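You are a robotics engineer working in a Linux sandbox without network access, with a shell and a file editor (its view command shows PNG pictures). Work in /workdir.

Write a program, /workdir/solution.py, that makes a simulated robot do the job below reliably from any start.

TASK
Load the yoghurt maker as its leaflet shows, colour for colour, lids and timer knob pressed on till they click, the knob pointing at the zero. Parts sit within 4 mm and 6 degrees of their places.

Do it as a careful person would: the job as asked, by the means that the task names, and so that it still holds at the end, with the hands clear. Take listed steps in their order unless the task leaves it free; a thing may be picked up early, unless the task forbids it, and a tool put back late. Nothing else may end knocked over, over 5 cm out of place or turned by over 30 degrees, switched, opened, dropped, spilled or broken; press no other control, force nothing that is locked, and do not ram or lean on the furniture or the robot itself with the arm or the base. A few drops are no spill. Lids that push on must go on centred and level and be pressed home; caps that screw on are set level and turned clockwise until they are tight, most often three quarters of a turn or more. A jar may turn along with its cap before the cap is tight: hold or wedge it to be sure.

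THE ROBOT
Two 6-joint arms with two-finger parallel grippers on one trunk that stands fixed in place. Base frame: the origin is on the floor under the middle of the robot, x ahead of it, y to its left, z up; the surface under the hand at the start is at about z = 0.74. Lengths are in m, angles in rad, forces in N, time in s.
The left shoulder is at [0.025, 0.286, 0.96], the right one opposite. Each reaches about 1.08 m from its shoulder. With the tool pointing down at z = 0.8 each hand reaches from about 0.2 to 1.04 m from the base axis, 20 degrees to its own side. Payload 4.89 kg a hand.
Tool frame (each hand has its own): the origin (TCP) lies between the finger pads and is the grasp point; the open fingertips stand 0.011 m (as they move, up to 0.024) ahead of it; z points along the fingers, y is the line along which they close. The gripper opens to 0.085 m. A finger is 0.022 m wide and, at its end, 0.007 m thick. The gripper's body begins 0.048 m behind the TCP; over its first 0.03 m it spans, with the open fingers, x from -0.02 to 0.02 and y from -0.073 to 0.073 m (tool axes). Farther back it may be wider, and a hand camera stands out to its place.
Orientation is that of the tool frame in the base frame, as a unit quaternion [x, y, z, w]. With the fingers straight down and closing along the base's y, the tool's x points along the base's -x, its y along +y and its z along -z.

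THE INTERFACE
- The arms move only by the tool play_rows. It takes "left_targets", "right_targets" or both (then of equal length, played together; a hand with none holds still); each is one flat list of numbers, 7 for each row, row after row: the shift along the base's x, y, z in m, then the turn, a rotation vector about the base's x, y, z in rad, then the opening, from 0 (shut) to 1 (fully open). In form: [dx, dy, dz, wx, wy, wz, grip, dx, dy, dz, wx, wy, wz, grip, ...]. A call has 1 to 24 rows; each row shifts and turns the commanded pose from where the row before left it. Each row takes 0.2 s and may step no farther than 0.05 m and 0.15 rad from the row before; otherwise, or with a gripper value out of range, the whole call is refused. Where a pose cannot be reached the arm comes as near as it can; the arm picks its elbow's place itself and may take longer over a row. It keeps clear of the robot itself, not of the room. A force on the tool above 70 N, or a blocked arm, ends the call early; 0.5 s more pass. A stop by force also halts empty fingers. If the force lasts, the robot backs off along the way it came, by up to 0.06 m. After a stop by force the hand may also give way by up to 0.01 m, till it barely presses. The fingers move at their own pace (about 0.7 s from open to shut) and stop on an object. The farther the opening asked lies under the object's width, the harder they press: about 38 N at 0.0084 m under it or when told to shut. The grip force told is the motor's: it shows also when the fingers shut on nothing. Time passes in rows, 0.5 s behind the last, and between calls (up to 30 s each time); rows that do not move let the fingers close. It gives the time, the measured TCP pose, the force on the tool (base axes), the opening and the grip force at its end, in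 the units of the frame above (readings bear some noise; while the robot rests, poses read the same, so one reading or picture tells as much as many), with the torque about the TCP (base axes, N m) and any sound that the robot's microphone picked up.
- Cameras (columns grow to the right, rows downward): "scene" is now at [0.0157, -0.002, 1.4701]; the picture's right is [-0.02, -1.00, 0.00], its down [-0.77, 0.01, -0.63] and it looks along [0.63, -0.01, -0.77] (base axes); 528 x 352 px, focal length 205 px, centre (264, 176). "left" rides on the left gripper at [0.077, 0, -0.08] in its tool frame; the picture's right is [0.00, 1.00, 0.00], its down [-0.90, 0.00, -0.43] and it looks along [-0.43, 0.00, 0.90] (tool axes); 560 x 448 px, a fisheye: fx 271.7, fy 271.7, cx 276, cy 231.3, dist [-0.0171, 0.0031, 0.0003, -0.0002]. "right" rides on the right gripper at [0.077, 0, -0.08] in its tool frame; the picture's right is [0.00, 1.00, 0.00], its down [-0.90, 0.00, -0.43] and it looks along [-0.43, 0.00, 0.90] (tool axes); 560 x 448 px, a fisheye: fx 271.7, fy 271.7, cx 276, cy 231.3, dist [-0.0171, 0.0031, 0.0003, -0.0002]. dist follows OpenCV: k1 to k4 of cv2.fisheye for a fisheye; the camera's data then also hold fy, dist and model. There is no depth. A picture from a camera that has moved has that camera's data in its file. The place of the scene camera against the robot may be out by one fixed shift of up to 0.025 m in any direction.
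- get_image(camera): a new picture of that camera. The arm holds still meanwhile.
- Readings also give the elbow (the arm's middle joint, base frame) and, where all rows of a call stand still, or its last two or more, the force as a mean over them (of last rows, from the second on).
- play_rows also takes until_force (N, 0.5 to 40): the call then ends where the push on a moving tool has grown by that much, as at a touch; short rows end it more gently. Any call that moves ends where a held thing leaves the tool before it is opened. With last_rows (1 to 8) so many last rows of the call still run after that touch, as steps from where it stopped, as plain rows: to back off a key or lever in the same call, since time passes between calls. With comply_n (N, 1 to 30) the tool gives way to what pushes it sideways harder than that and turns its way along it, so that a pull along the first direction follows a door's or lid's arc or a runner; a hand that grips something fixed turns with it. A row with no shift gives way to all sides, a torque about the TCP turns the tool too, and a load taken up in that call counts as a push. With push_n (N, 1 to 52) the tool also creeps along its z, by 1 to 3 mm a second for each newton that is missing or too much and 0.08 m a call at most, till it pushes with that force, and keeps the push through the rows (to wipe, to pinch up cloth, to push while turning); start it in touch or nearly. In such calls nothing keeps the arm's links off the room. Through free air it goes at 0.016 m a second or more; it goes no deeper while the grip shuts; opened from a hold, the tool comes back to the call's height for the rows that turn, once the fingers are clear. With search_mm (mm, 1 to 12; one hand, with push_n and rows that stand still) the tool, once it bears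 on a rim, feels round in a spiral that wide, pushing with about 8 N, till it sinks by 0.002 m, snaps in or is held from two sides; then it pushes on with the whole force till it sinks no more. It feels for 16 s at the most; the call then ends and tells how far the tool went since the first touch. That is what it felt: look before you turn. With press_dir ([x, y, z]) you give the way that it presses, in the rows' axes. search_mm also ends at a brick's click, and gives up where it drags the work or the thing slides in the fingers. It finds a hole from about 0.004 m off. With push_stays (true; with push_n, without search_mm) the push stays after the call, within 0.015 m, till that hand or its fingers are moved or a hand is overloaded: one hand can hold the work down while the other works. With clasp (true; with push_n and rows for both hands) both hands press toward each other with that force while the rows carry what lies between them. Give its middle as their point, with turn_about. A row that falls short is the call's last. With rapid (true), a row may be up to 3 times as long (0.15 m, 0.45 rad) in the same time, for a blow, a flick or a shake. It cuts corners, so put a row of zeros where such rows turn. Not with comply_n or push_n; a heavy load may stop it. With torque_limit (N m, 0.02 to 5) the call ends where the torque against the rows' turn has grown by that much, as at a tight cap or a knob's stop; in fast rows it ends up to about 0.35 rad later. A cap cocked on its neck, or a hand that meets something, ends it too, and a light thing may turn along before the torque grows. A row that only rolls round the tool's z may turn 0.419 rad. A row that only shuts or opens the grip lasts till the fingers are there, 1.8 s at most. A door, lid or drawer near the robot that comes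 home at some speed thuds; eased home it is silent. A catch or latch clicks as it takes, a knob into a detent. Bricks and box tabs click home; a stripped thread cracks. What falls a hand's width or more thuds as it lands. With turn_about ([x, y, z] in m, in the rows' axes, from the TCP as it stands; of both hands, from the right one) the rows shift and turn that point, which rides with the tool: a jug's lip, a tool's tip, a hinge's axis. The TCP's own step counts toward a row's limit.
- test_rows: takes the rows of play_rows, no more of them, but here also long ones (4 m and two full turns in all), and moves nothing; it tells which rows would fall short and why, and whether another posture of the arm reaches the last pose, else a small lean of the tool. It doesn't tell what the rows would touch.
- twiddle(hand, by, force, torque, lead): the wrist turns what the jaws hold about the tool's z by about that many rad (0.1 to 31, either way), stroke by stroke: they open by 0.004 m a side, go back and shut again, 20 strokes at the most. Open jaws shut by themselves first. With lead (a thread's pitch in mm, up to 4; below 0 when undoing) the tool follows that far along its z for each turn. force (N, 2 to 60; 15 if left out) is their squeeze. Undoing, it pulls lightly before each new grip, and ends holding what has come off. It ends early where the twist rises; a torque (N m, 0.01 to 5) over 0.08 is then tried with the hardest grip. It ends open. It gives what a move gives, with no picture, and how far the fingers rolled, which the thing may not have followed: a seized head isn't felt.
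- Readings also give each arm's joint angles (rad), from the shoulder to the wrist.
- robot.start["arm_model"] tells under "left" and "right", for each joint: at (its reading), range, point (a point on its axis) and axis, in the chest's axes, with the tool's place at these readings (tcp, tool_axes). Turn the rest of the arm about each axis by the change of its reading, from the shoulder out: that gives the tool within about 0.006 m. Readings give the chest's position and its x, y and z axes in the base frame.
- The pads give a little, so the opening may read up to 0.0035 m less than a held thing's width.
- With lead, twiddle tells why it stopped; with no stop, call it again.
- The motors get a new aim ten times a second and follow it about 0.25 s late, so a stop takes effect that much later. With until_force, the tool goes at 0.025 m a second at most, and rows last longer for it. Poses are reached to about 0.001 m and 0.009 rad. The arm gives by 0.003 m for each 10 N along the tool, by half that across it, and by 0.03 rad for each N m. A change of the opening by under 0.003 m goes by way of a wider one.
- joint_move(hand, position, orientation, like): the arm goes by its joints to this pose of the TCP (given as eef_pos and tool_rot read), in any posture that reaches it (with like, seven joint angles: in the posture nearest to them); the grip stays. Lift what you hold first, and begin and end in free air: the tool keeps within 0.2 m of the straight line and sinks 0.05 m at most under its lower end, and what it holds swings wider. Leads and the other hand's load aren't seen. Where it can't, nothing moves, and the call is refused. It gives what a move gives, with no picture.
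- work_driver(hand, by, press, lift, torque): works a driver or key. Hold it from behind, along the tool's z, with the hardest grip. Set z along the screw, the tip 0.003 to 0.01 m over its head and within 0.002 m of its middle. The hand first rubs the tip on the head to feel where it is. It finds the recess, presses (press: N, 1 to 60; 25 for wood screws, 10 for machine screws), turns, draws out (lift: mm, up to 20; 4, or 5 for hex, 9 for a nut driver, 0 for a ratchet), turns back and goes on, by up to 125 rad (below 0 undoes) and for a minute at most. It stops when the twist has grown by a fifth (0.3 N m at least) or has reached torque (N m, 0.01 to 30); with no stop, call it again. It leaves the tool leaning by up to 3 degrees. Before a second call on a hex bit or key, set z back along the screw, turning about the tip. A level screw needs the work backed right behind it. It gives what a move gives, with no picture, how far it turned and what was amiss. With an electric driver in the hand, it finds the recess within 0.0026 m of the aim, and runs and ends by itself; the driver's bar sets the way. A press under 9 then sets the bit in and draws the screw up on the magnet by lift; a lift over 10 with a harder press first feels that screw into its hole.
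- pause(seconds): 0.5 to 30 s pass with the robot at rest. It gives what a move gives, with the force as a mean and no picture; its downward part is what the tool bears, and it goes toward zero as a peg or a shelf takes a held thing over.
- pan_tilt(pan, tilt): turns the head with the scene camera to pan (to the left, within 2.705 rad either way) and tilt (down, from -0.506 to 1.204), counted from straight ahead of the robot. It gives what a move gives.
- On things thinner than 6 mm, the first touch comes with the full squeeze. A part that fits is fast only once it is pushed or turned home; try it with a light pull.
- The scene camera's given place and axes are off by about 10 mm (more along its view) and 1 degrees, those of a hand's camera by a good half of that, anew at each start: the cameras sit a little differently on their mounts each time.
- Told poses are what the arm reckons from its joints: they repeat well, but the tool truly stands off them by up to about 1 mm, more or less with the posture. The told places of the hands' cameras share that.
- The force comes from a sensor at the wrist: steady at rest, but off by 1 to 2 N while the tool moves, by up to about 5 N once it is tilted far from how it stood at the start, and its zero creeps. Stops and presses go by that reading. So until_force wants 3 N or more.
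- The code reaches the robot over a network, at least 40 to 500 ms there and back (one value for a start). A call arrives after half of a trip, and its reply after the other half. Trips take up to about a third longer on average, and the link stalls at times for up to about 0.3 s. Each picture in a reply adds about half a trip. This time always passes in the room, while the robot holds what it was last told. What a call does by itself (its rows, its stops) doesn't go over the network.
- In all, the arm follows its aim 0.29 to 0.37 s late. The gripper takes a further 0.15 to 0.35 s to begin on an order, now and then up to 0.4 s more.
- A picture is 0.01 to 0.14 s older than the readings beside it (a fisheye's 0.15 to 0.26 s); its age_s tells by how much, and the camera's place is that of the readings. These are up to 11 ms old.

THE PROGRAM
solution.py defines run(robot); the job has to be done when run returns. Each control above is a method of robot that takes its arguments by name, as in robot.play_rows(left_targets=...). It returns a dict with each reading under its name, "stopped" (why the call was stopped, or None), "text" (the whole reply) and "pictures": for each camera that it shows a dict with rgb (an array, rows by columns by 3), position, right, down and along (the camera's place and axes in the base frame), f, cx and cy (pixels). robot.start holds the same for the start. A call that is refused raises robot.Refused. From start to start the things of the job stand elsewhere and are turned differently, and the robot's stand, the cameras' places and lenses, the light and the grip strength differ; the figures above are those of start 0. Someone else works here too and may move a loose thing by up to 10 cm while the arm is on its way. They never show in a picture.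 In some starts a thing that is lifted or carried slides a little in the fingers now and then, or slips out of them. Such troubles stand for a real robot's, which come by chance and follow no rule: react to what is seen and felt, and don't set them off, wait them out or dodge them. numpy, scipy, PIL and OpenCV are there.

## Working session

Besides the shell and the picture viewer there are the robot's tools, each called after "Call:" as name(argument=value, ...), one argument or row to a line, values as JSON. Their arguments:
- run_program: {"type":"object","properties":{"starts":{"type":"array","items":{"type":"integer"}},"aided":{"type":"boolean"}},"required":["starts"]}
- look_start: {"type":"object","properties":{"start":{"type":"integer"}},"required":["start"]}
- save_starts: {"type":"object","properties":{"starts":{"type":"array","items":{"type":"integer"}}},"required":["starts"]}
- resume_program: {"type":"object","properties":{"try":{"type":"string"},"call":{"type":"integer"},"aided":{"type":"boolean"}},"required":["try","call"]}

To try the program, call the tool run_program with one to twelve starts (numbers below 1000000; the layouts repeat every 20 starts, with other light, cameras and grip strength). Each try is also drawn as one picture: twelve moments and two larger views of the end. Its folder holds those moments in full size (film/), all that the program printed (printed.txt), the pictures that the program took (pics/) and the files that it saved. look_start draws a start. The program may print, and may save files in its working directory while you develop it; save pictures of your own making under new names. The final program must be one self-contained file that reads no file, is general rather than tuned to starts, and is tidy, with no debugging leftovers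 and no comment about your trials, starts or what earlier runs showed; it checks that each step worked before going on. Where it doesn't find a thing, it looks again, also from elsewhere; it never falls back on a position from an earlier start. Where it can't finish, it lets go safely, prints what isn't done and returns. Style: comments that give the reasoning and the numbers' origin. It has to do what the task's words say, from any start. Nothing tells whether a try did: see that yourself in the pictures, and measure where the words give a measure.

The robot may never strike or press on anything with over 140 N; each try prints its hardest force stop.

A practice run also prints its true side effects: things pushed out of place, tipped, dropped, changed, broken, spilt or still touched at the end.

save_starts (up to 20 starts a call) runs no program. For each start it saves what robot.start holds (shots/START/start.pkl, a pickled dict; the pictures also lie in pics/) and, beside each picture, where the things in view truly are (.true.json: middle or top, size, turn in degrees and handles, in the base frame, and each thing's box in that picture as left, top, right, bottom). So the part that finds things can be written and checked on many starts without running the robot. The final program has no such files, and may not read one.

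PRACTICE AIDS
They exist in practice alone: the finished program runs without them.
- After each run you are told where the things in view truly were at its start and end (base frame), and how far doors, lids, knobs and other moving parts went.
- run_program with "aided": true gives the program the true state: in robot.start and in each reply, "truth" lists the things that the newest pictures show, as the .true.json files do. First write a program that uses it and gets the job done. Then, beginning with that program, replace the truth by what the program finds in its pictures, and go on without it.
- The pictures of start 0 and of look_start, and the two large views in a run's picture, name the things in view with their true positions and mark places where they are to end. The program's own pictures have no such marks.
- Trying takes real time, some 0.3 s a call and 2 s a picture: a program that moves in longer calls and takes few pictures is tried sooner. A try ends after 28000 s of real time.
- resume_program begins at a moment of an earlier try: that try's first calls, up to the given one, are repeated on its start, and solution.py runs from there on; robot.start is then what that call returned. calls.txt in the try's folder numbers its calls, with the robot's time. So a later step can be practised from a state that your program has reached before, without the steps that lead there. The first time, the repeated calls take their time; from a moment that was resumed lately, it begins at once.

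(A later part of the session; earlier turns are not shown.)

```bash
cd /workdir && ls && wc sol.py && sed -n 1,420p sol.py
```

```text
ba0.py
build.py
devtail.py
ev1.py
lib0.py
m1.py
m2.py
m3.py
mont.py
off.py
pics
runs
shots
sol.py
solution.py
st.py
start0
t1.py
t10.py
t2.py
t3.py
t4.py
t5.py
t6.py
t7.py
t8.py
t9.py
truthlib.py
v
vis0.py
  784  4258 36652 sol.py
"""Load the yoghurt maker: six pots, their lids, the timer knob and the hood."""
from dataclasses import dataclass, replace

import cv2
import numpy as np
from scipy.ndimage import map_coordinates, maximum_filter, maximum_filter1d
from scipy.optimize import least_squares
from scipy.spatial.transform import Rotation

TABLE = 0.74
UP = np.array([0.0, 0.0, 1.0])


class Trouble(Exception):
    """A step did not go as planned."""


def wrap(angle):
    return (angle + np.pi) % (2 * np.pi) - np.pi


def spin(yaw):
    c, s = np.cos(yaw), np.sin(yaw)
    return np.array([[c, -s, 0.0], [s, c, 0.0], [0.0, 0.0, 1.0]])


def apart(a, b):
    return np.hypot(a[0] - b[0], a[1] - b[1])


# ------------------------------------------------------------------ the parts

ALWAYS, NEAR, FAR = 0, 1, -1


def ring(radius, z, side=ALWAYS, x=0.0, y=0.0, count=48):
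    """A level circle, as rows of point, outward normal and the side from which it shows."""
    return np.array([[x + radius * np.cos(a), y + radius * np.sin(a), z, np.cos(a), np.sin(a), 0, side]
                     for a in np.linspace(0, 2 * np.pi, count, endpoint=False)])


def frame(half_x, half_y, z, side=ALWAYS, y=0.0, step=0.005):
    """A level rectangle, in the same form."""
    xs, ys = (np.linspace(-half, half, round(2 * half / step) + 2)[1:-1] for half in (half_x, half_y))
    return np.array([[t, y + k * half_y, z, 0, k, 0, side] for k in (-1, 1) for t in xs]
                    + [[k * half_x, y + t, z, k, 0, 0, side] for k in (-1, 1) for t in ys])


@dataclass(frozen=True, eq=False)
class Kind:
    name: str
    outline: np.ndarray
    blocks: list
    width: float = 0.0
    tips: float = 0.0

    @property
    def height(self):
        return max(block[-1] for block in self.blocks)


WELLS = [(0.072 * column, 0.036 * row) for row in (1, -1) for column in (-1, 0, 1)]
SHAFT = (0.056, -0.114)
TRAY, CONSOLE, WELL_FLOOR = 0.042, 0.030, 0.020

MAKER = Kind('yoghurt maker',
             np.vstack([ring(0.026, TRAY, x=x, y=y, count=36) for x, y in WELLS]
                       + [frame(0.1116, 0.0756, TRAY), frame(0.1212, 0.025, 0.0286, y=-0.1143)]),
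             [(0, -0.027, 0.122, 0.113, 0, CONSOLE), (0, 0, 0.112, 0.076, 0, TRAY)])
POT = Kind('pot', ring(0.020, 0.0625), [(0, 0, 0, 0, 0.025, 0.066)], width=0.050, tips=0.032)
LID = Kind('lid', np.vstack([ring(0.0257, 0.0136, FAR), ring(0.0254, 0.0001, NEAR)]),
           [(0, 0, 0, 0, 0.026, 0.014)], width=0.052, tips=0.003)
KNOB = Kind('knob', np.vstack([ring(0.0154, 0.0172), ring(0.0158, 0.0005, NEAR)]),
            [(0, 0, 0, 0, 0.016, 0.018)], width=0.032, tips=0.003)
HOOD = Kind('hood', np.vstack([frame(0.0243, 0.0075, 0.0987, step=0.002), frame(0.1156, 0.0796, 0.077, FAR, step=0.008)]),
            [(0, 0, 0.116, 0.08, 0, 0.08), (0, 0, 0.025, 0.008, 0, 0.1)], width=0.016, tips=0.084)
BACKDROP = Kind('leaflets', np.zeros((0, 7)),
                [(x, 0.9 + 0.5 * rise, half, 0.585, 0, rise + 0.04)
                 for x, half in ((0, 0.245), (0.8, 0.4)) for rise in np.arange(0, 0.25, 0.04)])


@dataclass(frozen=True, eq=False)
class Thing:
    kind: Kind
    at: np.ndarray
    yaw: float = 0.0
    colour: str = ''

    def __str__(self):
        return f'{self.colour} {self.kind.name}'.strip()

    def point(self, x, y, z):
        return self.at + spin(self.yaw) @ [x, y, z]

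    def edges(self):
        turn = spin(self.yaw).T
        return self.at + self.kind.outline[:, :3] @ turn, self.kind.outline[:, 3:6] @ turn

    def blocks(self):
        return [(*self.point(x, y, 0)[:2], self.yaw, half_x, half_y, radius, self.at[2] + top)
                for x, y, half_x, half_y, radius, top in self.kind.blocks]

    def shell(self):
        """Points round the thing's foot and top."""
        x, y, half_x, half_y, radius, top = self.kind.blocks[0]
        rims = [ring(radius, z, count=16) if radius else frame(half_x, half_y, z, step=0.012) for z in (0, top)]
        return self.point(x, y, 0) + np.vstack(rims)[:, :3] @ spin(self.yaw).T


def distances(points, things):
    """How far each point is beside, and how far above, each block of the things."""
    x, y, yaw, half_x, half_y, radius, top = np.array([b for t in things for b in t.blocks()]).T
    dx, dy = points[:, :1] - x, points[:, 1:2] - y
    u = np.abs(dx * np.cos(yaw) + dy * np.sin(yaw)) - half_x
    v = np.abs(dy * np.cos(yaw) - dx * np.sin(yaw)) - half_y
    beside = np.hypot(np.maximum(u, 0), np.maximum(v, 0)) + np.minimum(np.maximum(u, v), 0) - radius
    return beside, points[:, 2:3] - top


# ------------------------------------------------------------------ seeing

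class View:
    """A picture with its camera's geometry."""

    def __init__(self, picture, mount=np.zeros(6)):
        self.rgb = cv2.GaussianBlur(picture['rgb'].astype(np.float32) / 255, (0, 0), 0.7)
        self.lab = cv2.cvtColor(self.rgb, cv2.COLOR_RGB2Lab)
        self.told_at = np.array(picture['position'], float)
        self.told_axes = Rotation.from_matrix(np.array([picture[k] for k in ('right', 'down', 'along')]).T)
        self.focal = np.array([picture['f'], picture.get('fy', picture['f'])])
        self.centre = np.array([picture['cx'], picture['cy']])
        self.fisheye = picture.get('dist')
        rows, columns = self.rgb.shape[:2]
        v, u = np.mgrid[:rows, :columns]
        self.clear = np.pad(np.ones((rows - 8, columns - 8), np.uint8), 4)
        if self.fisheye is not None:
            self.clear[np.hypot(u - columns / 2, v - rows / 2) > columns / 2 - 10] = 0
        self.remount(mount)

    def remount(self, mount):
        self.at = self.told_at + self.told_axes.apply(mount[:3])
        self.axes = (self.told_axes * Rotation.from_rotvec(mount[3:])).as_matrix()

    def project(self, points):
        q = (points - self.at) @ self.axes
        if self.fisheye is None:
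            return q[..., :2] / np.maximum(q[..., 2:], 1e-3) * self.focal + self.centre
        off = np.hypot(q[..., 0], q[..., 1]) + 1e-12
        angle = np.arctan2(off, q[..., 2])
        bent = angle * np.polyval([*self.fisheye[::-1], 1], np.minimum(angle, 1.5) ** 2)
        return q[..., :2] * (bent / off)[..., None] * self.focal + self.centre

    def cover(self, points):
        """Rule out the part of the picture that a body with these corners hides."""
        hull = cv2.convexHull(self.project(points).astype(np.int32))
        cv2.fillConvexPoly(self.clear, hull, 0)
        cv2.polylines(self.clear, [hull], True, 0, 7)

    def shows(self, points, others=()):
        u, v = np.moveaxis(self.project(points), -1, 0)
        shown = map_coordinates(self.clear, [v, u], order=0) > 0
        if others:
            sight = (self.at - points) / (self.at[2] - points[:, 2:])
            for rise in (0.004, 0.012, 0.022, 0.033, 0.046, 0.06):
                shown &= (np.maximum(*distances(points + rise * sight, others)) > 0.002).all(1)
        return shown

    def sample(self, image, pixels):
        return np.stack([map_coordinates(image[..., c], [pixels[..., 1], pixels[..., 0]], order=1)
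                         for c in range(3)], -1)

    def edge_map(self, grid):
        pixels = self.project(grid).astype(np.float32)
        lab = cv2.GaussianBlur(cv2.remap(self.lab, pixels, None, cv2.INTER_LINEAR), (0, 0), 0.8)
        shown = cv2.erode(cv2.remap(self.clear, pixels, None, cv2.INTER_NEAREST), np.ones((3, 3)))
        dy, dx = np.gradient(lab, axis=(0, 1))
        weight = shown / ((dx * dx + dy * dy).sum(-1) + 2.0 ** 2)
        return np.dstack([(dx * dx - dy * dy).sum(-1) * weight, 2 * (dx * dy).sum(-1) * weight, shown])

    def find_edges(self, points, normals, reach):
        pixels = self.project(points)
        along = self.project(points + 1e-4 * np.cross(normals, UP)) - pixels
        along /= np.linalg.norm(along, axis=1, keepdims=True)
        across = along[:, ::-1] * [1, -1]
        steps = np.arange(-reach - 0.75, reach + 0.76, 0.25)
        line = pixels[:, None] + across[:, None] * steps[:, None]
        profile = np.mean([self.sample(self.lab, line + k * along[:, None]) for k in (-1, 0, 1)], 0)
        slope = np.linalg.norm((profile[:, 4:] - profile[:, :-4]) * [1, 1.5, 1.5], axis=-1)
        best = slope.argmax(1)
        inner = np.clip(best, 1, slope.shape[1] - 2)
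        before, peak, after = (slope[np.arange(len(best)), inner + k] for k in (-1, 0, 1))
        offset = steps[2:-2][inner] + 0.125 * (before - after) / (before - 2 * peak + after - 1e-9)
        weight = np.where(best == inner, np.minimum(peak / 4, 1), 0)
        return pixels + across * np.clip(offset, -reach, reach)[:, None], across, weight


def search(views, kind, middle, span, yaws=(0.0,), cell=0.002, least=0.4):
    """Places within span of middle where the kind's outline matches, best first, with scores."""
    outline = kind.outline
    half, spread = int(np.hypot(*outline[:, :2].T).max() / cell) + 2, int(span / cell)
    ticks = np.arange(-half - spread, half + spread + 1) * cell
    plane = np.dstack([*np.meshgrid(ticks, ticks), np.zeros((len(ticks),) * 2)]) + middle
    scores = np.zeros((len(yaws), 2 * spread + 1, 2 * spread + 1))
    for z in set(outline[:, 2]):
        total = sum(view.edge_map(plane + z * UP) for view in views)
        edges = (total[..., :2] / np.maximum(total[..., 2:], min(2, len(views)))).astype(np.float32)
        level = outline[outline[:, 2] == z]
        for score, yaw in zip(scores, yaws):
            column, row = (np.rint(level[:, :3] @ spin(yaw).T / cell).astype(int) + half).T[:2]
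            twice = 2 * (np.arctan2(level[:, 4], level[:, 3]) + yaw)
            pattern = np.zeros((2 * half + 1, 2 * half + 1, 2), np.float32)
            np.add.at(pattern, (row, column), np.stack([np.cos(twice), np.sin(twice)], 1))
            score += cv2.matchTemplate(edges, pattern, cv2.TM_CCORR) / len(outline)
    best = scores.max(0)
    peaks = np.argwhere((best == maximum_filter(best, half)) & (best > least))
    found = [(best[r, c], Thing(kind, plane[r + half, c + half], yaws[scores[:, r, c].argmax()])) for r, c in peaks]
    return sorted(found, key=lambda item: -item[0])


class Trace:
    """The edges that one picture shows near a thing's outline."""

    def __init__(self, view, thing, reach, others=()):
        points, normals = thing.edges()
        sight = view.at - points
        distance = np.linalg.norm(sight, axis=1)
        right_side = thing.kind.outline[:, 6] * ((sight * normals).sum(1) / distance - 0.02) >= 0
        self.view, self.shown = view, right_side & view.shows(points, others)
        self.zoom = max(1, 0.18 / np.median(distance))
        self.pixels, self.across, self.weight = view.find_edges(
            points[self.shown], normals[self.shown], reach * self.zoom)

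    def misses(self, thing):
        pixels = self.view.project(thing.edges()[0][self.shown])
        return ((pixels - self.pixels) * self.across).sum(1) * self.weight / self.zoom

    def hits(self, thing):
        return self.weight[np.abs(self.misses(thing)) < 0.8 * self.weight].sum()


def agreement(traces, thing):
    shown = sum(trace.shown.sum() for trace in traces)
    return sum(trace.hits(thing) for trace in traces) / max(shown, 0.2 * len(thing.kind.outline))


def fit(views, thing, free='xy', others=()):
    """The thing moved to where its outline lies on the pictures' edges, and the share that does."""
    basis = np.eye(4)[['xyzr'.index(c) for c in free]] * [1e-3, 1e-3, 1e-3, 1e-2]

    def moved(change):
        step = change @ basis
        return replace(thing, at=thing.at + step[:3], yaw=thing.yaw + step[3])

    change = np.zeros(len(free))
    for reach in (3.5, 2.5, 2):
        traces = [Trace(view, moved(change), reach, others) for view in views]
        change = least_squares(lambda c: np.concatenate([t.misses(moved(c)) for t in traces] + [0.1 * c]),
                               change, loss='soft_l1', f_scale=0.3).x
    return moved(change), agreement(traces, moved(change))


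def locate(view, thing, span, drops=(0.0,)):
    """The thing as the picture shows it within span of where it is thought to be, and the share that fits."""
    yaws = thing.yaw + np.radians(np.arange(-6, 7, 1.5)) if thing.kind is HOOD else (thing.yaw,)
    free = 'xy' + 'z' * (len(drops) > 1) + 'r' * (len(yaws) > 1)
    fits = [fit([view], replace(rough, colour=thing.colour), free) for drop in drops
            for _, rough in search([view], thing.kind, thing.at - drop * UP, span, yaws, 0.001, 0.1)[:2]]
    return max(fits, key=lambda item: item[1], default=(thing, 0.0))


def calibrate(views, maker):
    """The camera's true seat on the hand, and the maker's place, from several pictures of the maker."""
    traces = []
    for view in views:
        for _, rough in search([view], MAKER, maker.at, 0.03, maker.yaw + np.radians([-4, -2, 0, 2, 4]))[:1]:
            traces.append(Trace(view, fit([view], rough, 'xyzr')[0], 2.5))
    if len(traces) < 4:
        raise Trouble('the maker shows in too few pictures')

    def apply(state):
        for view in views:
            view.remount(state[:6] * 1e-3)
        return replace(maker, at=maker.at + [*state[6:8] * 1e-3, 0], yaw=maker.yaw + state[8] * 1e-3)

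    def errors(state):
        placed = apply(state)
        return np.concatenate([trace.misses(placed) for trace in traces] + [0.05 * state[:6]])

    state = np.zeros(9)
    for _ in range(3):
        state = least_squares(errors, state, loss='soft_l1', f_scale=0.3).x
        placed = apply(state)
        traces = [Trace(trace.view, placed, 2) for trace in traces]
    if agreement(traces, placed) < 0.5:
        raise Trouble('the pictures of the maker disagree')
    return state[:6] * 1e-3, placed


def pointer(view, knob):
    """The heading of the red bar on the knob, and how much redder than the knob it is."""
    ticks = np.linspace(-0.014, 0.014, 113)
    flat = np.dstack(np.meshgrid(ticks, ticks, [0.0])).reshape(-1, 3)
    flat = flat[np.linalg.norm(flat, axis=1) < 0.014]
    rgb = view.sample(view.rgb, view.project(knob.at + 0.0185 * UP + flat))
    red = (rgb[:, 0] - rgb[:, 1]) / (rgb.sum(1) + 0.05)
    red -= np.median(red)
    strength = np.percentile(red, 98)
    weight = np.clip(red / strength - 0.5, 0, 0.3) + 1e-9
    axis = np.linalg.eigh(np.cov(flat.T, aweights=weight))[1][:, -1]
    axis *= np.sign(weight @ flat @ axis)
    return np.arctan2(axis[1], axis[0]), strength


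# ------------------------------------------------------------------ moving

OPEN = 0.085
HOVER = 0.89


@dataclass(frozen=True, eq=False)
class Pose:
    at: np.ndarray
    yaw: float
    lean: float = 0.0

    @property
    def axes(self):
        c, s = np.cos(self.lean), np.sin(self.lean)
        return spin(self.yaw) @ np.array([[-c, 0, s], [0, 1, 0], [-s, 0, -c]])

    def raised(self, by):
        return replace(self, at=self.at + by * UP)

    def at_height(self, z):
        return self.raised(z - self.at[2])


def glide(start, goal, stride, turn=0.12):
    swing = abs(goal.yaw - start.yaw) + abs(goal.lean - start.lean)
    count = int(max(np.linalg.norm(goal.at - start.at) / stride, swing / turn)) + 1
    return [Pose(start.at + t * (goal.at - start.at), start.yaw + t * (goal.yaw - start.yaw),
                 start.lean + t * (goal.lean - start.lean)) for t in np.arange(1, count + 1) / count]


def fingertip(gap):
    return np.sqrt(0.0575 ** 2 - (gap / 2 - 0.0057) ** 2) - 0.033


def finger(gap, side):
    tip, inner = fingertip(gap), gap / 2
    sections = [(0.011, inner, tip), (0.011, inner + 0.007, tip), (0.011, inner + 0.014, tip - 0.008),
                (0.011, inner + 0.014, tip - 0.022), (0.011, inner, tip - 0.038),
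                (0.014, inner + 0.018, tip - 0.038), (0.014, inner + 0.031, tip - 0.054),
                (0.02, inner + 0.033, -0.05), (0.02, inner, -0.05), (0.02, 0.073, -0.075)]
    return np.array([(k * x, side * y, z) for x, y, z in sections for k in (-1, 0, 1)])


HOUSING = np.array([(0, 0, z, 0.042) for z in (-0.11, -0.15, -0.19)]
                   + [(0.082, 0, -0.098, 0.024), (0.055, 0, -0.11, 0.02), (-0.04, 0, -0.1, 0.028)])


def holding_pose(thing, yaw, lean=0.0):
    """The hand's pose with the pads on the thing's sides."""
    ahead = spin(yaw)[:, 0]
    tips = thing.at + (thing.kind.tips + 0.011 * abs(np.sin(lean))) * UP + 0.007 * np.sin(lean) * ahead
    return Pose(tips - fingertip(thing.kind.width) * Pose(tips, yaw, lean).axes[:, 2], yaw, lean)


class Arm:
    def __init__(self, robot, side):
        self.robot, self.side, self.reply = robot, side, robot.start
        self.sign = 1 if side == 'left' else -1
        self.base = np.add(robot.start['chest position'], robot.start['arm_model'][side]['point'][0])
        self.rest = Pose(np.array([0.38, 0.5 * self.sign, 1.1]), 0.0)
        self.gap = OPEN
        self.mount = np.zeros(6)
        self.load = None
        self.aim = self.pose.at

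    def reading(self, name):
        return self.reply[f'{self.side}_{name}']

    @property
    def pose(self):
        _, y, z = Rotation.from_quat(self.reading('tool_rot')).as_matrix().T
        yaw = np.arctan2(-y[0], y[1])
        return self.unwound(Pose(np.array(self.reading('eef_pos')), yaw, np.arctan2(z @ spin(yaw)[:, 0], -z[2])))

    def heading(self, pose):
        x, y, _ = pose.at - 0.242 * pose.axes[:, 2] - self.base
        return np.arctan2(y, x) + self.sign * np.arcsin(min(1, 0.134 / np.hypot(x, y)))

    def unwound(self, pose):
        heading = self.heading(pose)
        return replace(pose, yaw=heading + wrap(pose.yaw - heading))

    def posture(self, pose):
        """Reach to spare, roll to spare, and the wrist as spheres."""
        x, _, z = pose.axes.T
        out, side, _ = spin(self.heading(pose)).T
        link = np.cross(z, side)
        link /= np.linalg.norm(link)
        wrist = pose.at - 0.242 * z
        bend = wrist - 0.1 * link
        span = np.hypot((bend - self.base) @ out, bend[2] - self.base[2])
        roll = np.arctan2(-x @ np.cross(link, z), -x @ link)
        forearm = bend + self.sign * 0.134 * side
        centres = [wrist, bend, bend - 0.025 * link, (bend + forearm) / 2,
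                   *(forearm + share * (self.base - forearm) for share in (0, 0.1, 0.2, 0.3))]
        return min(0.817 - span, span - 0.2), 3.054 - abs(roll), np.c_[centres, [0.048] * len(centres)]

    def reaches(self, pose, spare=0.004):
        reach, roll, _ = self.posture(pose)
        return reach > spare and roll > 0.04

    def body(self, pose, gap, load=None):
        fingers = np.vstack([finger(gap, 1), finger(gap, -1)]) @ pose.axes.T + pose.at
        points = np.vstack([fingers, load.shell()]) if load else fingers
        return np.vstack([np.c_[points, np.zeros(len(points))], self.posture(pose)[2],
                          np.c_[HOUSING[:, :3] @ pose.axes.T + pose.at, HOUSING[:, 3]]])
```

```bash
cd /workdir && sed -n 420,790p sol.py
```

```text
                          np.c_[HOUSING[:, :3] @ pose.axes.T + pose.at, HOUSING[:, 3]]])

    def hold(self, thing):
        pose = self.pose
        self.load = replace(thing, at=(thing.at - pose.at) @ spin(pose.yaw), yaw=thing.yaw - pose.yaw)

    def carried(self, pose=None):
        pose = pose or self.pose
        return self.load and replace(self.load, at=pose.at + spin(pose.yaw) @ self.load.at,
                                     yaw=pose.yaw + self.load.yaw)

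    def delivering(self, target, yaw, lean):
        return Pose(target.at - spin(yaw) @ self.load.at, yaw, lean)

    def play(self, rows, **options):
        flat = [float(value) for row in rows for value in (*row, self.gap / OPEN)]
        self.reply = self.robot.play_rows(**{f'{self.side}_targets': flat}, **options)
        self.aim = self.aim + np.sum(rows, 0)[:3]
        error = self.pose.at - self.aim
        self.aim += error * (1 if self.reply['stopped'] or np.linalg.norm(error) > 0.0016 else 0.2)
        return self.reply['stopped']

    def follow(self, way, stride=0.04, **options):
        here = self.pose
        at, axes, rows = self.aim, Rotation.from_quat(self.reading('tool_rot')).as_matrix(), []
        for corner in map(self.unwound, way):
            for pose in glide(here, corner, stride):
                rows.append([*pose.at - at, *Rotation.from_matrix(pose.axes @ axes.T).as_rotvec()])
                at, axes = pose.at, pose.axes
            here = corner
        rows.append(np.zeros(6))
        for first in range(0, len(rows), 24):
            if self.play(rows[first:first + 24], **options):
                return self.reply['stopped']

    def move(self, *way, **options):
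        stopped = self.follow(way, **options)
        if stopped:
            raise Trouble(f'the {self.side} hand was stopped: {stopped}')

    def grip(self, gap):
        self.gap = float(np.clip(gap, 0, OPEN))
        self.play([np.zeros(6)])

    def lifted_way(self, corners, things):
        way = [corners[0]] + [p for a, b in zip(corners, corners[1:]) for p in glide(a, b, 0.02)]
        floor = TABLE + 0.02 - self.load.at[2] if self.load else HOVER
        heights = []
        for pose in way:
            body = self.body(pose, self.reading('finger_gap'), self.carried(pose))
            beside, above = (d - body[:, 3:] for d in distances(body, things))
            heights.append(max(floor, pose.at[2] + np.max(0.012 - above[beside < 0.015], initial=-1)))
        heights = maximum_filter1d(heights, 3)
        if not self.load:
            heights = np.maximum(heights, [pose.at[2] for pose in way])
        return [pose.at_height(z) for pose, z in zip(way, heights)]

    def travel(self, goal, things):
        start, goal = self.pose, self.unwound(goal)
        middle = (start.at + goal.at) / 2
        hub = self.base + (middle - self.base) * min(1, 0.6 / apart(middle, self.base))
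        hub[2] = middle[2]
        ways = [self.lifted_way(corners, things)
                for corners in ([start, goal], [start, replace(start, at=hub), replace(goal, at=hub), goal])]
        ways = [way for way in ways if all(self.reaches(pose, 0.001) for pose in way)]
        if not ways:
            raise Trouble(f'the {self.side} hand has no clear way')
        way = min(ways, key=lambda poses: max(pose.at[2] for pose in poses) + 0.0005 * len(poses))
        self.move(*way, goal, stride=0.03 if self.load else 0.045)

    def look(self):
        view = View(self.robot.get_image(camera=self.side)['pictures'][self.side], self.mount)
        pose, gap = self.pose, self.reading('finger_gap')
        for side in (1, -1):
            corners = finger(gap, side)
            view.cover(corners[:18] @ pose.axes.T + pose.at)
            view.cover(np.vstack([corners[12:], [0.02, 0, -0.07]]) @ pose.axes.T + pose.at)
        return view


# ------------------------------------------------------------------ the job

POT_COLOURS, LID_COLOURS = ('pink', 'brown', 'white'), ('red', 'brown', 'blue')
STEPS = [Thing(kind, np.array([*well, z]), colour=colour)
         for row in (WELLS[:3], WELLS[3:])
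         for kind, colours, z in ((POT, POT_COLOURS, WELL_FLOOR), (LID, LID_COLOURS, WELL_FLOOR + 0.056))
         for well, colour in zip(row, colours)]
STEPS += [Thing(KNOB, np.array([*SHAFT, CONSOLE]), np.pi), Thing(HOOD, np.array([0, 0, WELL_FLOOR]))]
ENTRY = {POT: 0.022, LID: 0.011, KNOB: 0.012, HOOD: 0.022}
YAWS = np.radians(np.arange(-180, 180, 5))
LEANS = np.radians([0, 10, -10, 18, -18, -26, -34, -42, -48])
TIGHT, ROOMY = 0.008, 0.014


class Job:
    def __init__(self, robot):
        self.robot = robot
        self.arms = self.left, self.right = Arm(robot, 'left'), Arm(robot, 'right')
        self.active = None
        self.maker = self.backdrop = self.area = None
        self.loose, self.done = [], []

    def place_of(self, step):
        return replace(step, at=self.maker.point(*step.at), yaw=self.maker.yaw + step.yaw)

    def things(self, *but):
        return [self.maker, self.backdrop, *map(self.place_of, self.done),
                *(thing for thing in self.loose if thing not in but)]

    def use(self, arm):
        if self.active not in (None, arm):
            self.active.travel(self.active.rest, self.things())
        self.active = arm

    def look_from(self, arm, x, y, height, turn=0.0):
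        self.use(arm)
        yaw = self.maker.yaw + turn
        pose = Pose(self.maker.point(x, y, height - 0.08) + 0.077 * spin(yaw)[:, 0], yaw)
        while arm.posture(pose)[0] < 0.015 and apart(pose.at, arm.base) > 0.5:
            pose = replace(pose, at=pose.at + 0.01 * (arm.base - pose.at) * [1, 1, 0])
        heading = arm.heading(pose)
        arm.travel(replace(pose, yaw=heading + np.clip(wrap(yaw - heading), -2.8, 2.8)), self.things())
        return arm.look()

    def begin(self):
        views = [View(picture) for picture in self.robot.start['pictures'].values()]
        for arm in self.arms:
            arm.move(arm.pose.at_height(1.1), arm.rest)
        views.append(View(self.robot.get_image(camera='scene')['pictures']['scene']))
        found = [match for view in views
                 for match in search([view], MAKER, [0.6, 0, TABLE], 0.35, np.radians(np.arange(0, 360, 4)), 0.004)]
        self.maker = max(found, key=lambda match: match[0])[1]
        self.backdrop = replace(self.maker, kind=BACKDROP)
        for arm in self.arms:
            views = [self.look_from(arm, 0, -0.03, 0.32)]
            self.maker = search(views, MAKER, self.maker.at, 0.08, self.maker.yaw + np.radians(np.arange(-8, 9, 2)))[0][1]
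            views += [self.look_from(arm, *spot) for spot in (
                (0.04, 0.0, 0.24, 1.2), (0.0, -0.04, 0.24, 2.4), (-0.05, -0.02, 0.3, 1.6),
                (-0.04, 0.02, 0.24, -0.6), (0.05, -0.03, 0.28, -1.5), (0.0, 0.03, 0.24, -2.4))]
            arm.mount, self.maker = calibrate(views, self.maker)
        self.backdrop = replace(self.maker, kind=BACKDROP)

    def survey(self):
        views = []
        for arm in sorted(self.arms, key=lambda a: a is not self.active):
            arm.grip(OPEN)
            views += [self.look_from(arm, -arm.sign * x, y, 0.31)
                      for x, y in ((0.06, -0.04), (0.24, -0.05), (0.22, 0.12), (0.04, 0.12))]
        self.loose = self.recognise(views)
        if self.area is None:
            self.area = self.table_area()

    def table_area(self):
        shells = np.vstack([thing.shell() for thing in (self.maker, *self.loose)])
        local = (shells - self.maker.at) @ spin(self.maker.yaw)
        (left, front, _), (right, back, _) = local.min(0) + 0.07, local.max(0) - 0.07
        return [self.maker.point(x, y, 0) for x in np.arange(left, right, 0.02) for y in np.arange(front, back, 0.02)]

    def recognise(self, views):
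        return []

    def refind(self, view, thing, span=0.012):
        yaws = thing.yaw + np.radians(np.arange(-6, 7, 2)) if thing.kind is HOOD else (thing.yaw,)
        for _, rough in search([view], thing.kind, thing.at, span, yaws, 0.001, 0.2)[:1]:
            exact, share = fit([view], replace(rough, colour=thing.colour), 'xyr' if thing.kind is HOOD else 'xy')
            if share > 0.4:
                return replace(exact, yaw=pointer(view, exact)[0]) if thing.kind is KNOB else exact
        raise Trouble(f'the {thing} is not where it should be')

    def effort(self, arm, thing, yaw, lean, things, play):
        """How awkward it is to hold the thing so; infinite if the arm cannot."""
        pose = holding_pose(thing, yaw, lean)
        over = pose.at_height(max(HOVER, pose.at[2] + (0.085 if thing.kind is HOOD else 0.045)))
        (reach, roll, _), (reach_over, _, _) = arm.posture(pose), arm.posture(over)
        reach = min(reach, reach_over)
        if reach < 0.004 or roll < 0.08:
            return np.inf
        body = arm.body(pose, thing.kind.width + play)
        room = (np.maximum(*distances(body, things)) - body[:, 3:]).min(0)
        if room.min() < 0.001 or (body[:, 2] - body[:, 3])[body[:, 3] > 0].min() < TABLE + 0.015:
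            return np.inf
        return (4 * np.sum(np.maximum(1 - room / 0.015, 0) ** 2) + 3 * max(1 - reach / 0.025, 0) ** 2
                + 0.1 * (3 - roll) + max(1 - roll / 0.3, 0) + 2 * abs(lean) + 0.3 * (arm is not self.active))

    def direct_plan(self, thing, target, but):
        things, plans = self.things(but), [(np.inf,)]
        turn = target.yaw - thing.yaw
        for arm in self.arms:
            for lean in LEANS[:5] if thing.kind is HOOD else (0.0,):
                yaws = thing.yaw + np.array([0, np.pi]) if thing.kind is HOOD else YAWS
                ends = yaws + turn if thing.kind in (KNOB, HOOD) else yaws
                take = np.array([self.effort(arm, thing, yaw, lean, things, ROOMY) for yaw in yaws])
                put = np.array([self.effort(arm, target, yaw, lean, things, TIGHT)
                                + 8 * apart(target.at - 0.077 * spin(yaw)[:, 0], self.maker.at) for yaw in ends])
                i, j = ((take + put).argmin(),) * 2 if thing.kind in (KNOB, HOOD) else (take.argmin(), put.argmin())
                plans.append((take[i] + put[j], arm, yaws[i], ends[j], lean))
        return min(plans, key=lambda plan: plan[0])

    def best_grasp(self, thing, things):
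        yaws = thing.yaw + np.array([0, np.pi]) if thing.kind is HOOD else YAWS
        return min(((self.effort(arm, thing, yaw, lean, things, ROOMY), arm, yaw, lean)
                    for arm in self.arms for lean in LEANS for yaw in yaws), key=lambda grasp: grasp[0])

    def free_spots(self, thing):
        spots = [replace(thing, at=at) for at in self.area]
        others = self.things(thing)
        shells = np.vstack([other.shell() for other in others])
        rooms = [min(distances(spot.shell(), others)[0].min(), distances(shells, [spot])[0].min()) for spot in spots]
        costs = [apart(spot.at, thing.at) + 10 * max(0.035 - room, 0) for spot, room in zip(spots, rooms)]
        return [spots[i] for i in np.argsort(costs) if rooms[i] > 0.012]

    def shift(self, thing, suits):
        things = self.things(thing)
        cost, arm, yaw, lean = self.best_grasp(thing, things)
        turns = (0.0,) if thing.kind is HOOD else np.radians(np.arange(-60, 61, 10))
        for spot in self.free_spots(thing) if cost < np.inf else ():
            cost, turn = min((self.effort(arm, spot, yaw + turn, lean, things, TIGHT) + abs(turn), turn)
                             for turn in turns)
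            spot = replace(spot, yaw=spot.yaw + turn)
            if cost < np.inf and suits(spot):
                self.pick(arm, thing, yaw, lean)
                return self.set_down(arm, spot, yaw + turn)
        raise Trouble(f'the {thing} cannot be shifted')

    def bring_near(self, thing, target):
        if np.isinf(self.best_grasp(thing, self.things(thing))[0]):
            for other in sorted(self.loose, key=lambda other: apart(other.at, thing.at))[1:]:
                cost, arm, yaw, lean = self.best_grasp(thing, self.things(thing, other))
                if cost < np.inf:
                    self.shift(other, lambda spot: self.handy(spot) and self.effort(
                        arm, thing, yaw, lean, [*self.things(thing, other), spot], ROOMY) < cost + 1)
                    break
        return self.shift(thing, lambda spot: self.handy(spot) and self.direct_plan(spot, target, thing)[0] < np.inf)

    def handy(self, thing):
        return min(apart(thing.at, arm.base) for arm in self.arms) < 0.86

    def pick(self, arm, thing, yaw, lean):
        self.use(arm)
        arm.grip(thing.kind.width + ROOMY)
        pose = holding_pose(thing, yaw, lean)
        arm.travel(pose.at_height(max(HOVER, pose.at[2] + 0.06)), self.things())
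        seen = self.refind(arm.look(), thing)
        if thing.kind is HOOD:
            yaw += wrap(seen.yaw - thing.yaw)
        pose = holding_pose(seen, yaw, lean)
        arm.move(pose.at_height(arm.pose.at[2]))
        arm.move(pose, stride=0.01, until_force=6)
        seen = self.refind(arm.look(), seen, 0.006)
        if apart(holding_pose(seen, yaw, lean).at, pose.at) > 0.001:
            arm.move(holding_pose(seen, yaw, lean))
        arm.grip(thing.kind.width - 0.012)
        if abs(arm.reading('finger_gap') - thing.kind.width + 0.001) > 0.003:
            raise Trouble(f'the fingers did not close on the {thing}')
        self.loose.remove(thing)
        pose = arm.pose
        across = pose.axes[:, 1]
        arm.hold(replace(seen, at=seen.at + across * ((pose.at - seen.at) @ across)))
        arm.move(pose.raised(0.015), stride=0.01)

    def check_load(self, arm, view):
        held = arm.carried()
        seen = self.refind(view, held, 0.01)
        arm.hold(seen)
        view.cover(seen.shell()) if seen.kind is not HOOD else None

    def check_maker(self, view):
        others = [thing for thing in self.things()[2:]]
        maker, share = fit([view], self.maker, 'xyr', others)
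        if share < 0.4:
            raise Trouble('the maker is not where it was')
        self.maker = maker

    def release(self, arm):
        thing = arm.carried()
        arm.grip(thing.kind.width + TIGHT)
        arm.load = None
        arm.move(arm.pose.at_height(max(HOVER, arm.pose.at[2] + 0.05)), stride=0.02)
        return thing

    def set_down(self, arm, spot, yaw):
        pose = arm.delivering(spot, yaw, arm.pose.lean)
        arm.travel(pose.raised(0.02), self.things())
        arm.follow([pose.raised(-0.006)], stride=0.003, until_force=4)
        thing = self.release(arm)
        self.loose.append(replace(thing, at=np.array([*thing.at[:2], TABLE])))
        return self.loose[-1]

    def insert(self, arm, step, yaw, lean):
        kind, target = step.kind, self.place_of(step)
        pose = arm.delivering(target, yaw, lean)
        arm.travel(pose.at_height(max(HOVER, pose.at[2] + (0.082 if kind is HOOD else 0))), self.things())
        view = arm.look()
        self.check_load(arm, view)
        self.check_maker(view)
        target = self.place_of(step)
        if kind in (KNOB, HOOD):
            error = wrap(target.yaw - arm.load.yaw - yaw)
            yaw += error if kind is KNOB else wrap(2 * error) / 2
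        pose = arm.delivering(target, yaw, lean)
        arm.move(pose.at_height(arm.pose.at[2]))
        arm.move(pose.raised(ENTRY[kind] + 0.004), stride=0.01, until_force=6)
        arm.follow([pose.raised(-0.005)], stride=0.003, until_force=5)
        clicked = 'snap' in arm.reply['text']
        short = arm.pose.at[2] - pose.at[2]
        if kind in (POT, HOOD) and short > 0.004:
            arm.play([np.zeros(6)] * 2, push_n=10, search_mm=6, press_dir=[0, 0, -1])
        for force in (10, 18) if kind in (LID, KNOB) else ():
            if not clicked:
                arm.play([np.zeros(6)] * 5, push_n=force)
                clicked = 'snap' in arm.reply['text']
        short = arm.pose.at[2] - pose.at[2]
        if short > 0.004 or (kind in (LID, KNOB) and not clicked):
            raise Trouble(f'the {step} did not go home')
        self.release(arm)
        self.done.append(step)
        self.refind(arm.look(), target, 0.004)

    def do(self, step):
        target = self.place_of(step)
        options = [thing for thing in self.loose if (thing.kind, thing.colour) == (step.kind, step.colour)]
        if not options:
            raise Trouble(f'no {step} is in sight')
        if step.kind is HOOD:
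            target = replace(target, yaw=options[0].yaw + wrap(2 * (target.yaw - options[0].yaw)) / 2)
        plan, thing = min(((self.direct_plan(t, target, t), t) for t in options),
                          key=lambda option: (option[0][0], apart(option[1].at, target.at)))
        if np.isinf(plan[0]):
            thing = self.bring_near(thing, target)
            plan = self.direct_plan(thing, target, thing)
            if np.isinf(plan[0]):
                raise Trouble(f'no hand can bring the {thing} to its place')
        _, arm, yaw, end, lean = plan
        self.pick(arm, thing, yaw, lean)
        self.insert(arm, step, end, lean)

    def recover(self):
        arm = self.active
        if arm.load and arm.reading('finger_gap') > arm.gap + 0.006:
            arm.move(arm.pose.raised(0.03))
            spot = self.free_spots(arm.carried())[0]
            self.set_down(arm, spot, arm.pose.yaw)
        arm.load = None
        arm.follow([arm.pose.at_height(max(HOVER, arm.pose.at[2]))])
        self.survey()

    def work(self):
        self.begin()
        self.survey()
        for step in STEPS:
            for _ in range(3):
                try:
                    self.do(step)
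                except Trouble as trouble:
                    print(f'{step}: {trouble}')
                    self.recover()
                if step in self.done:
                    break
            else:
                break
        self.use(None)


def run(robot):
    Job(robot).work()
```

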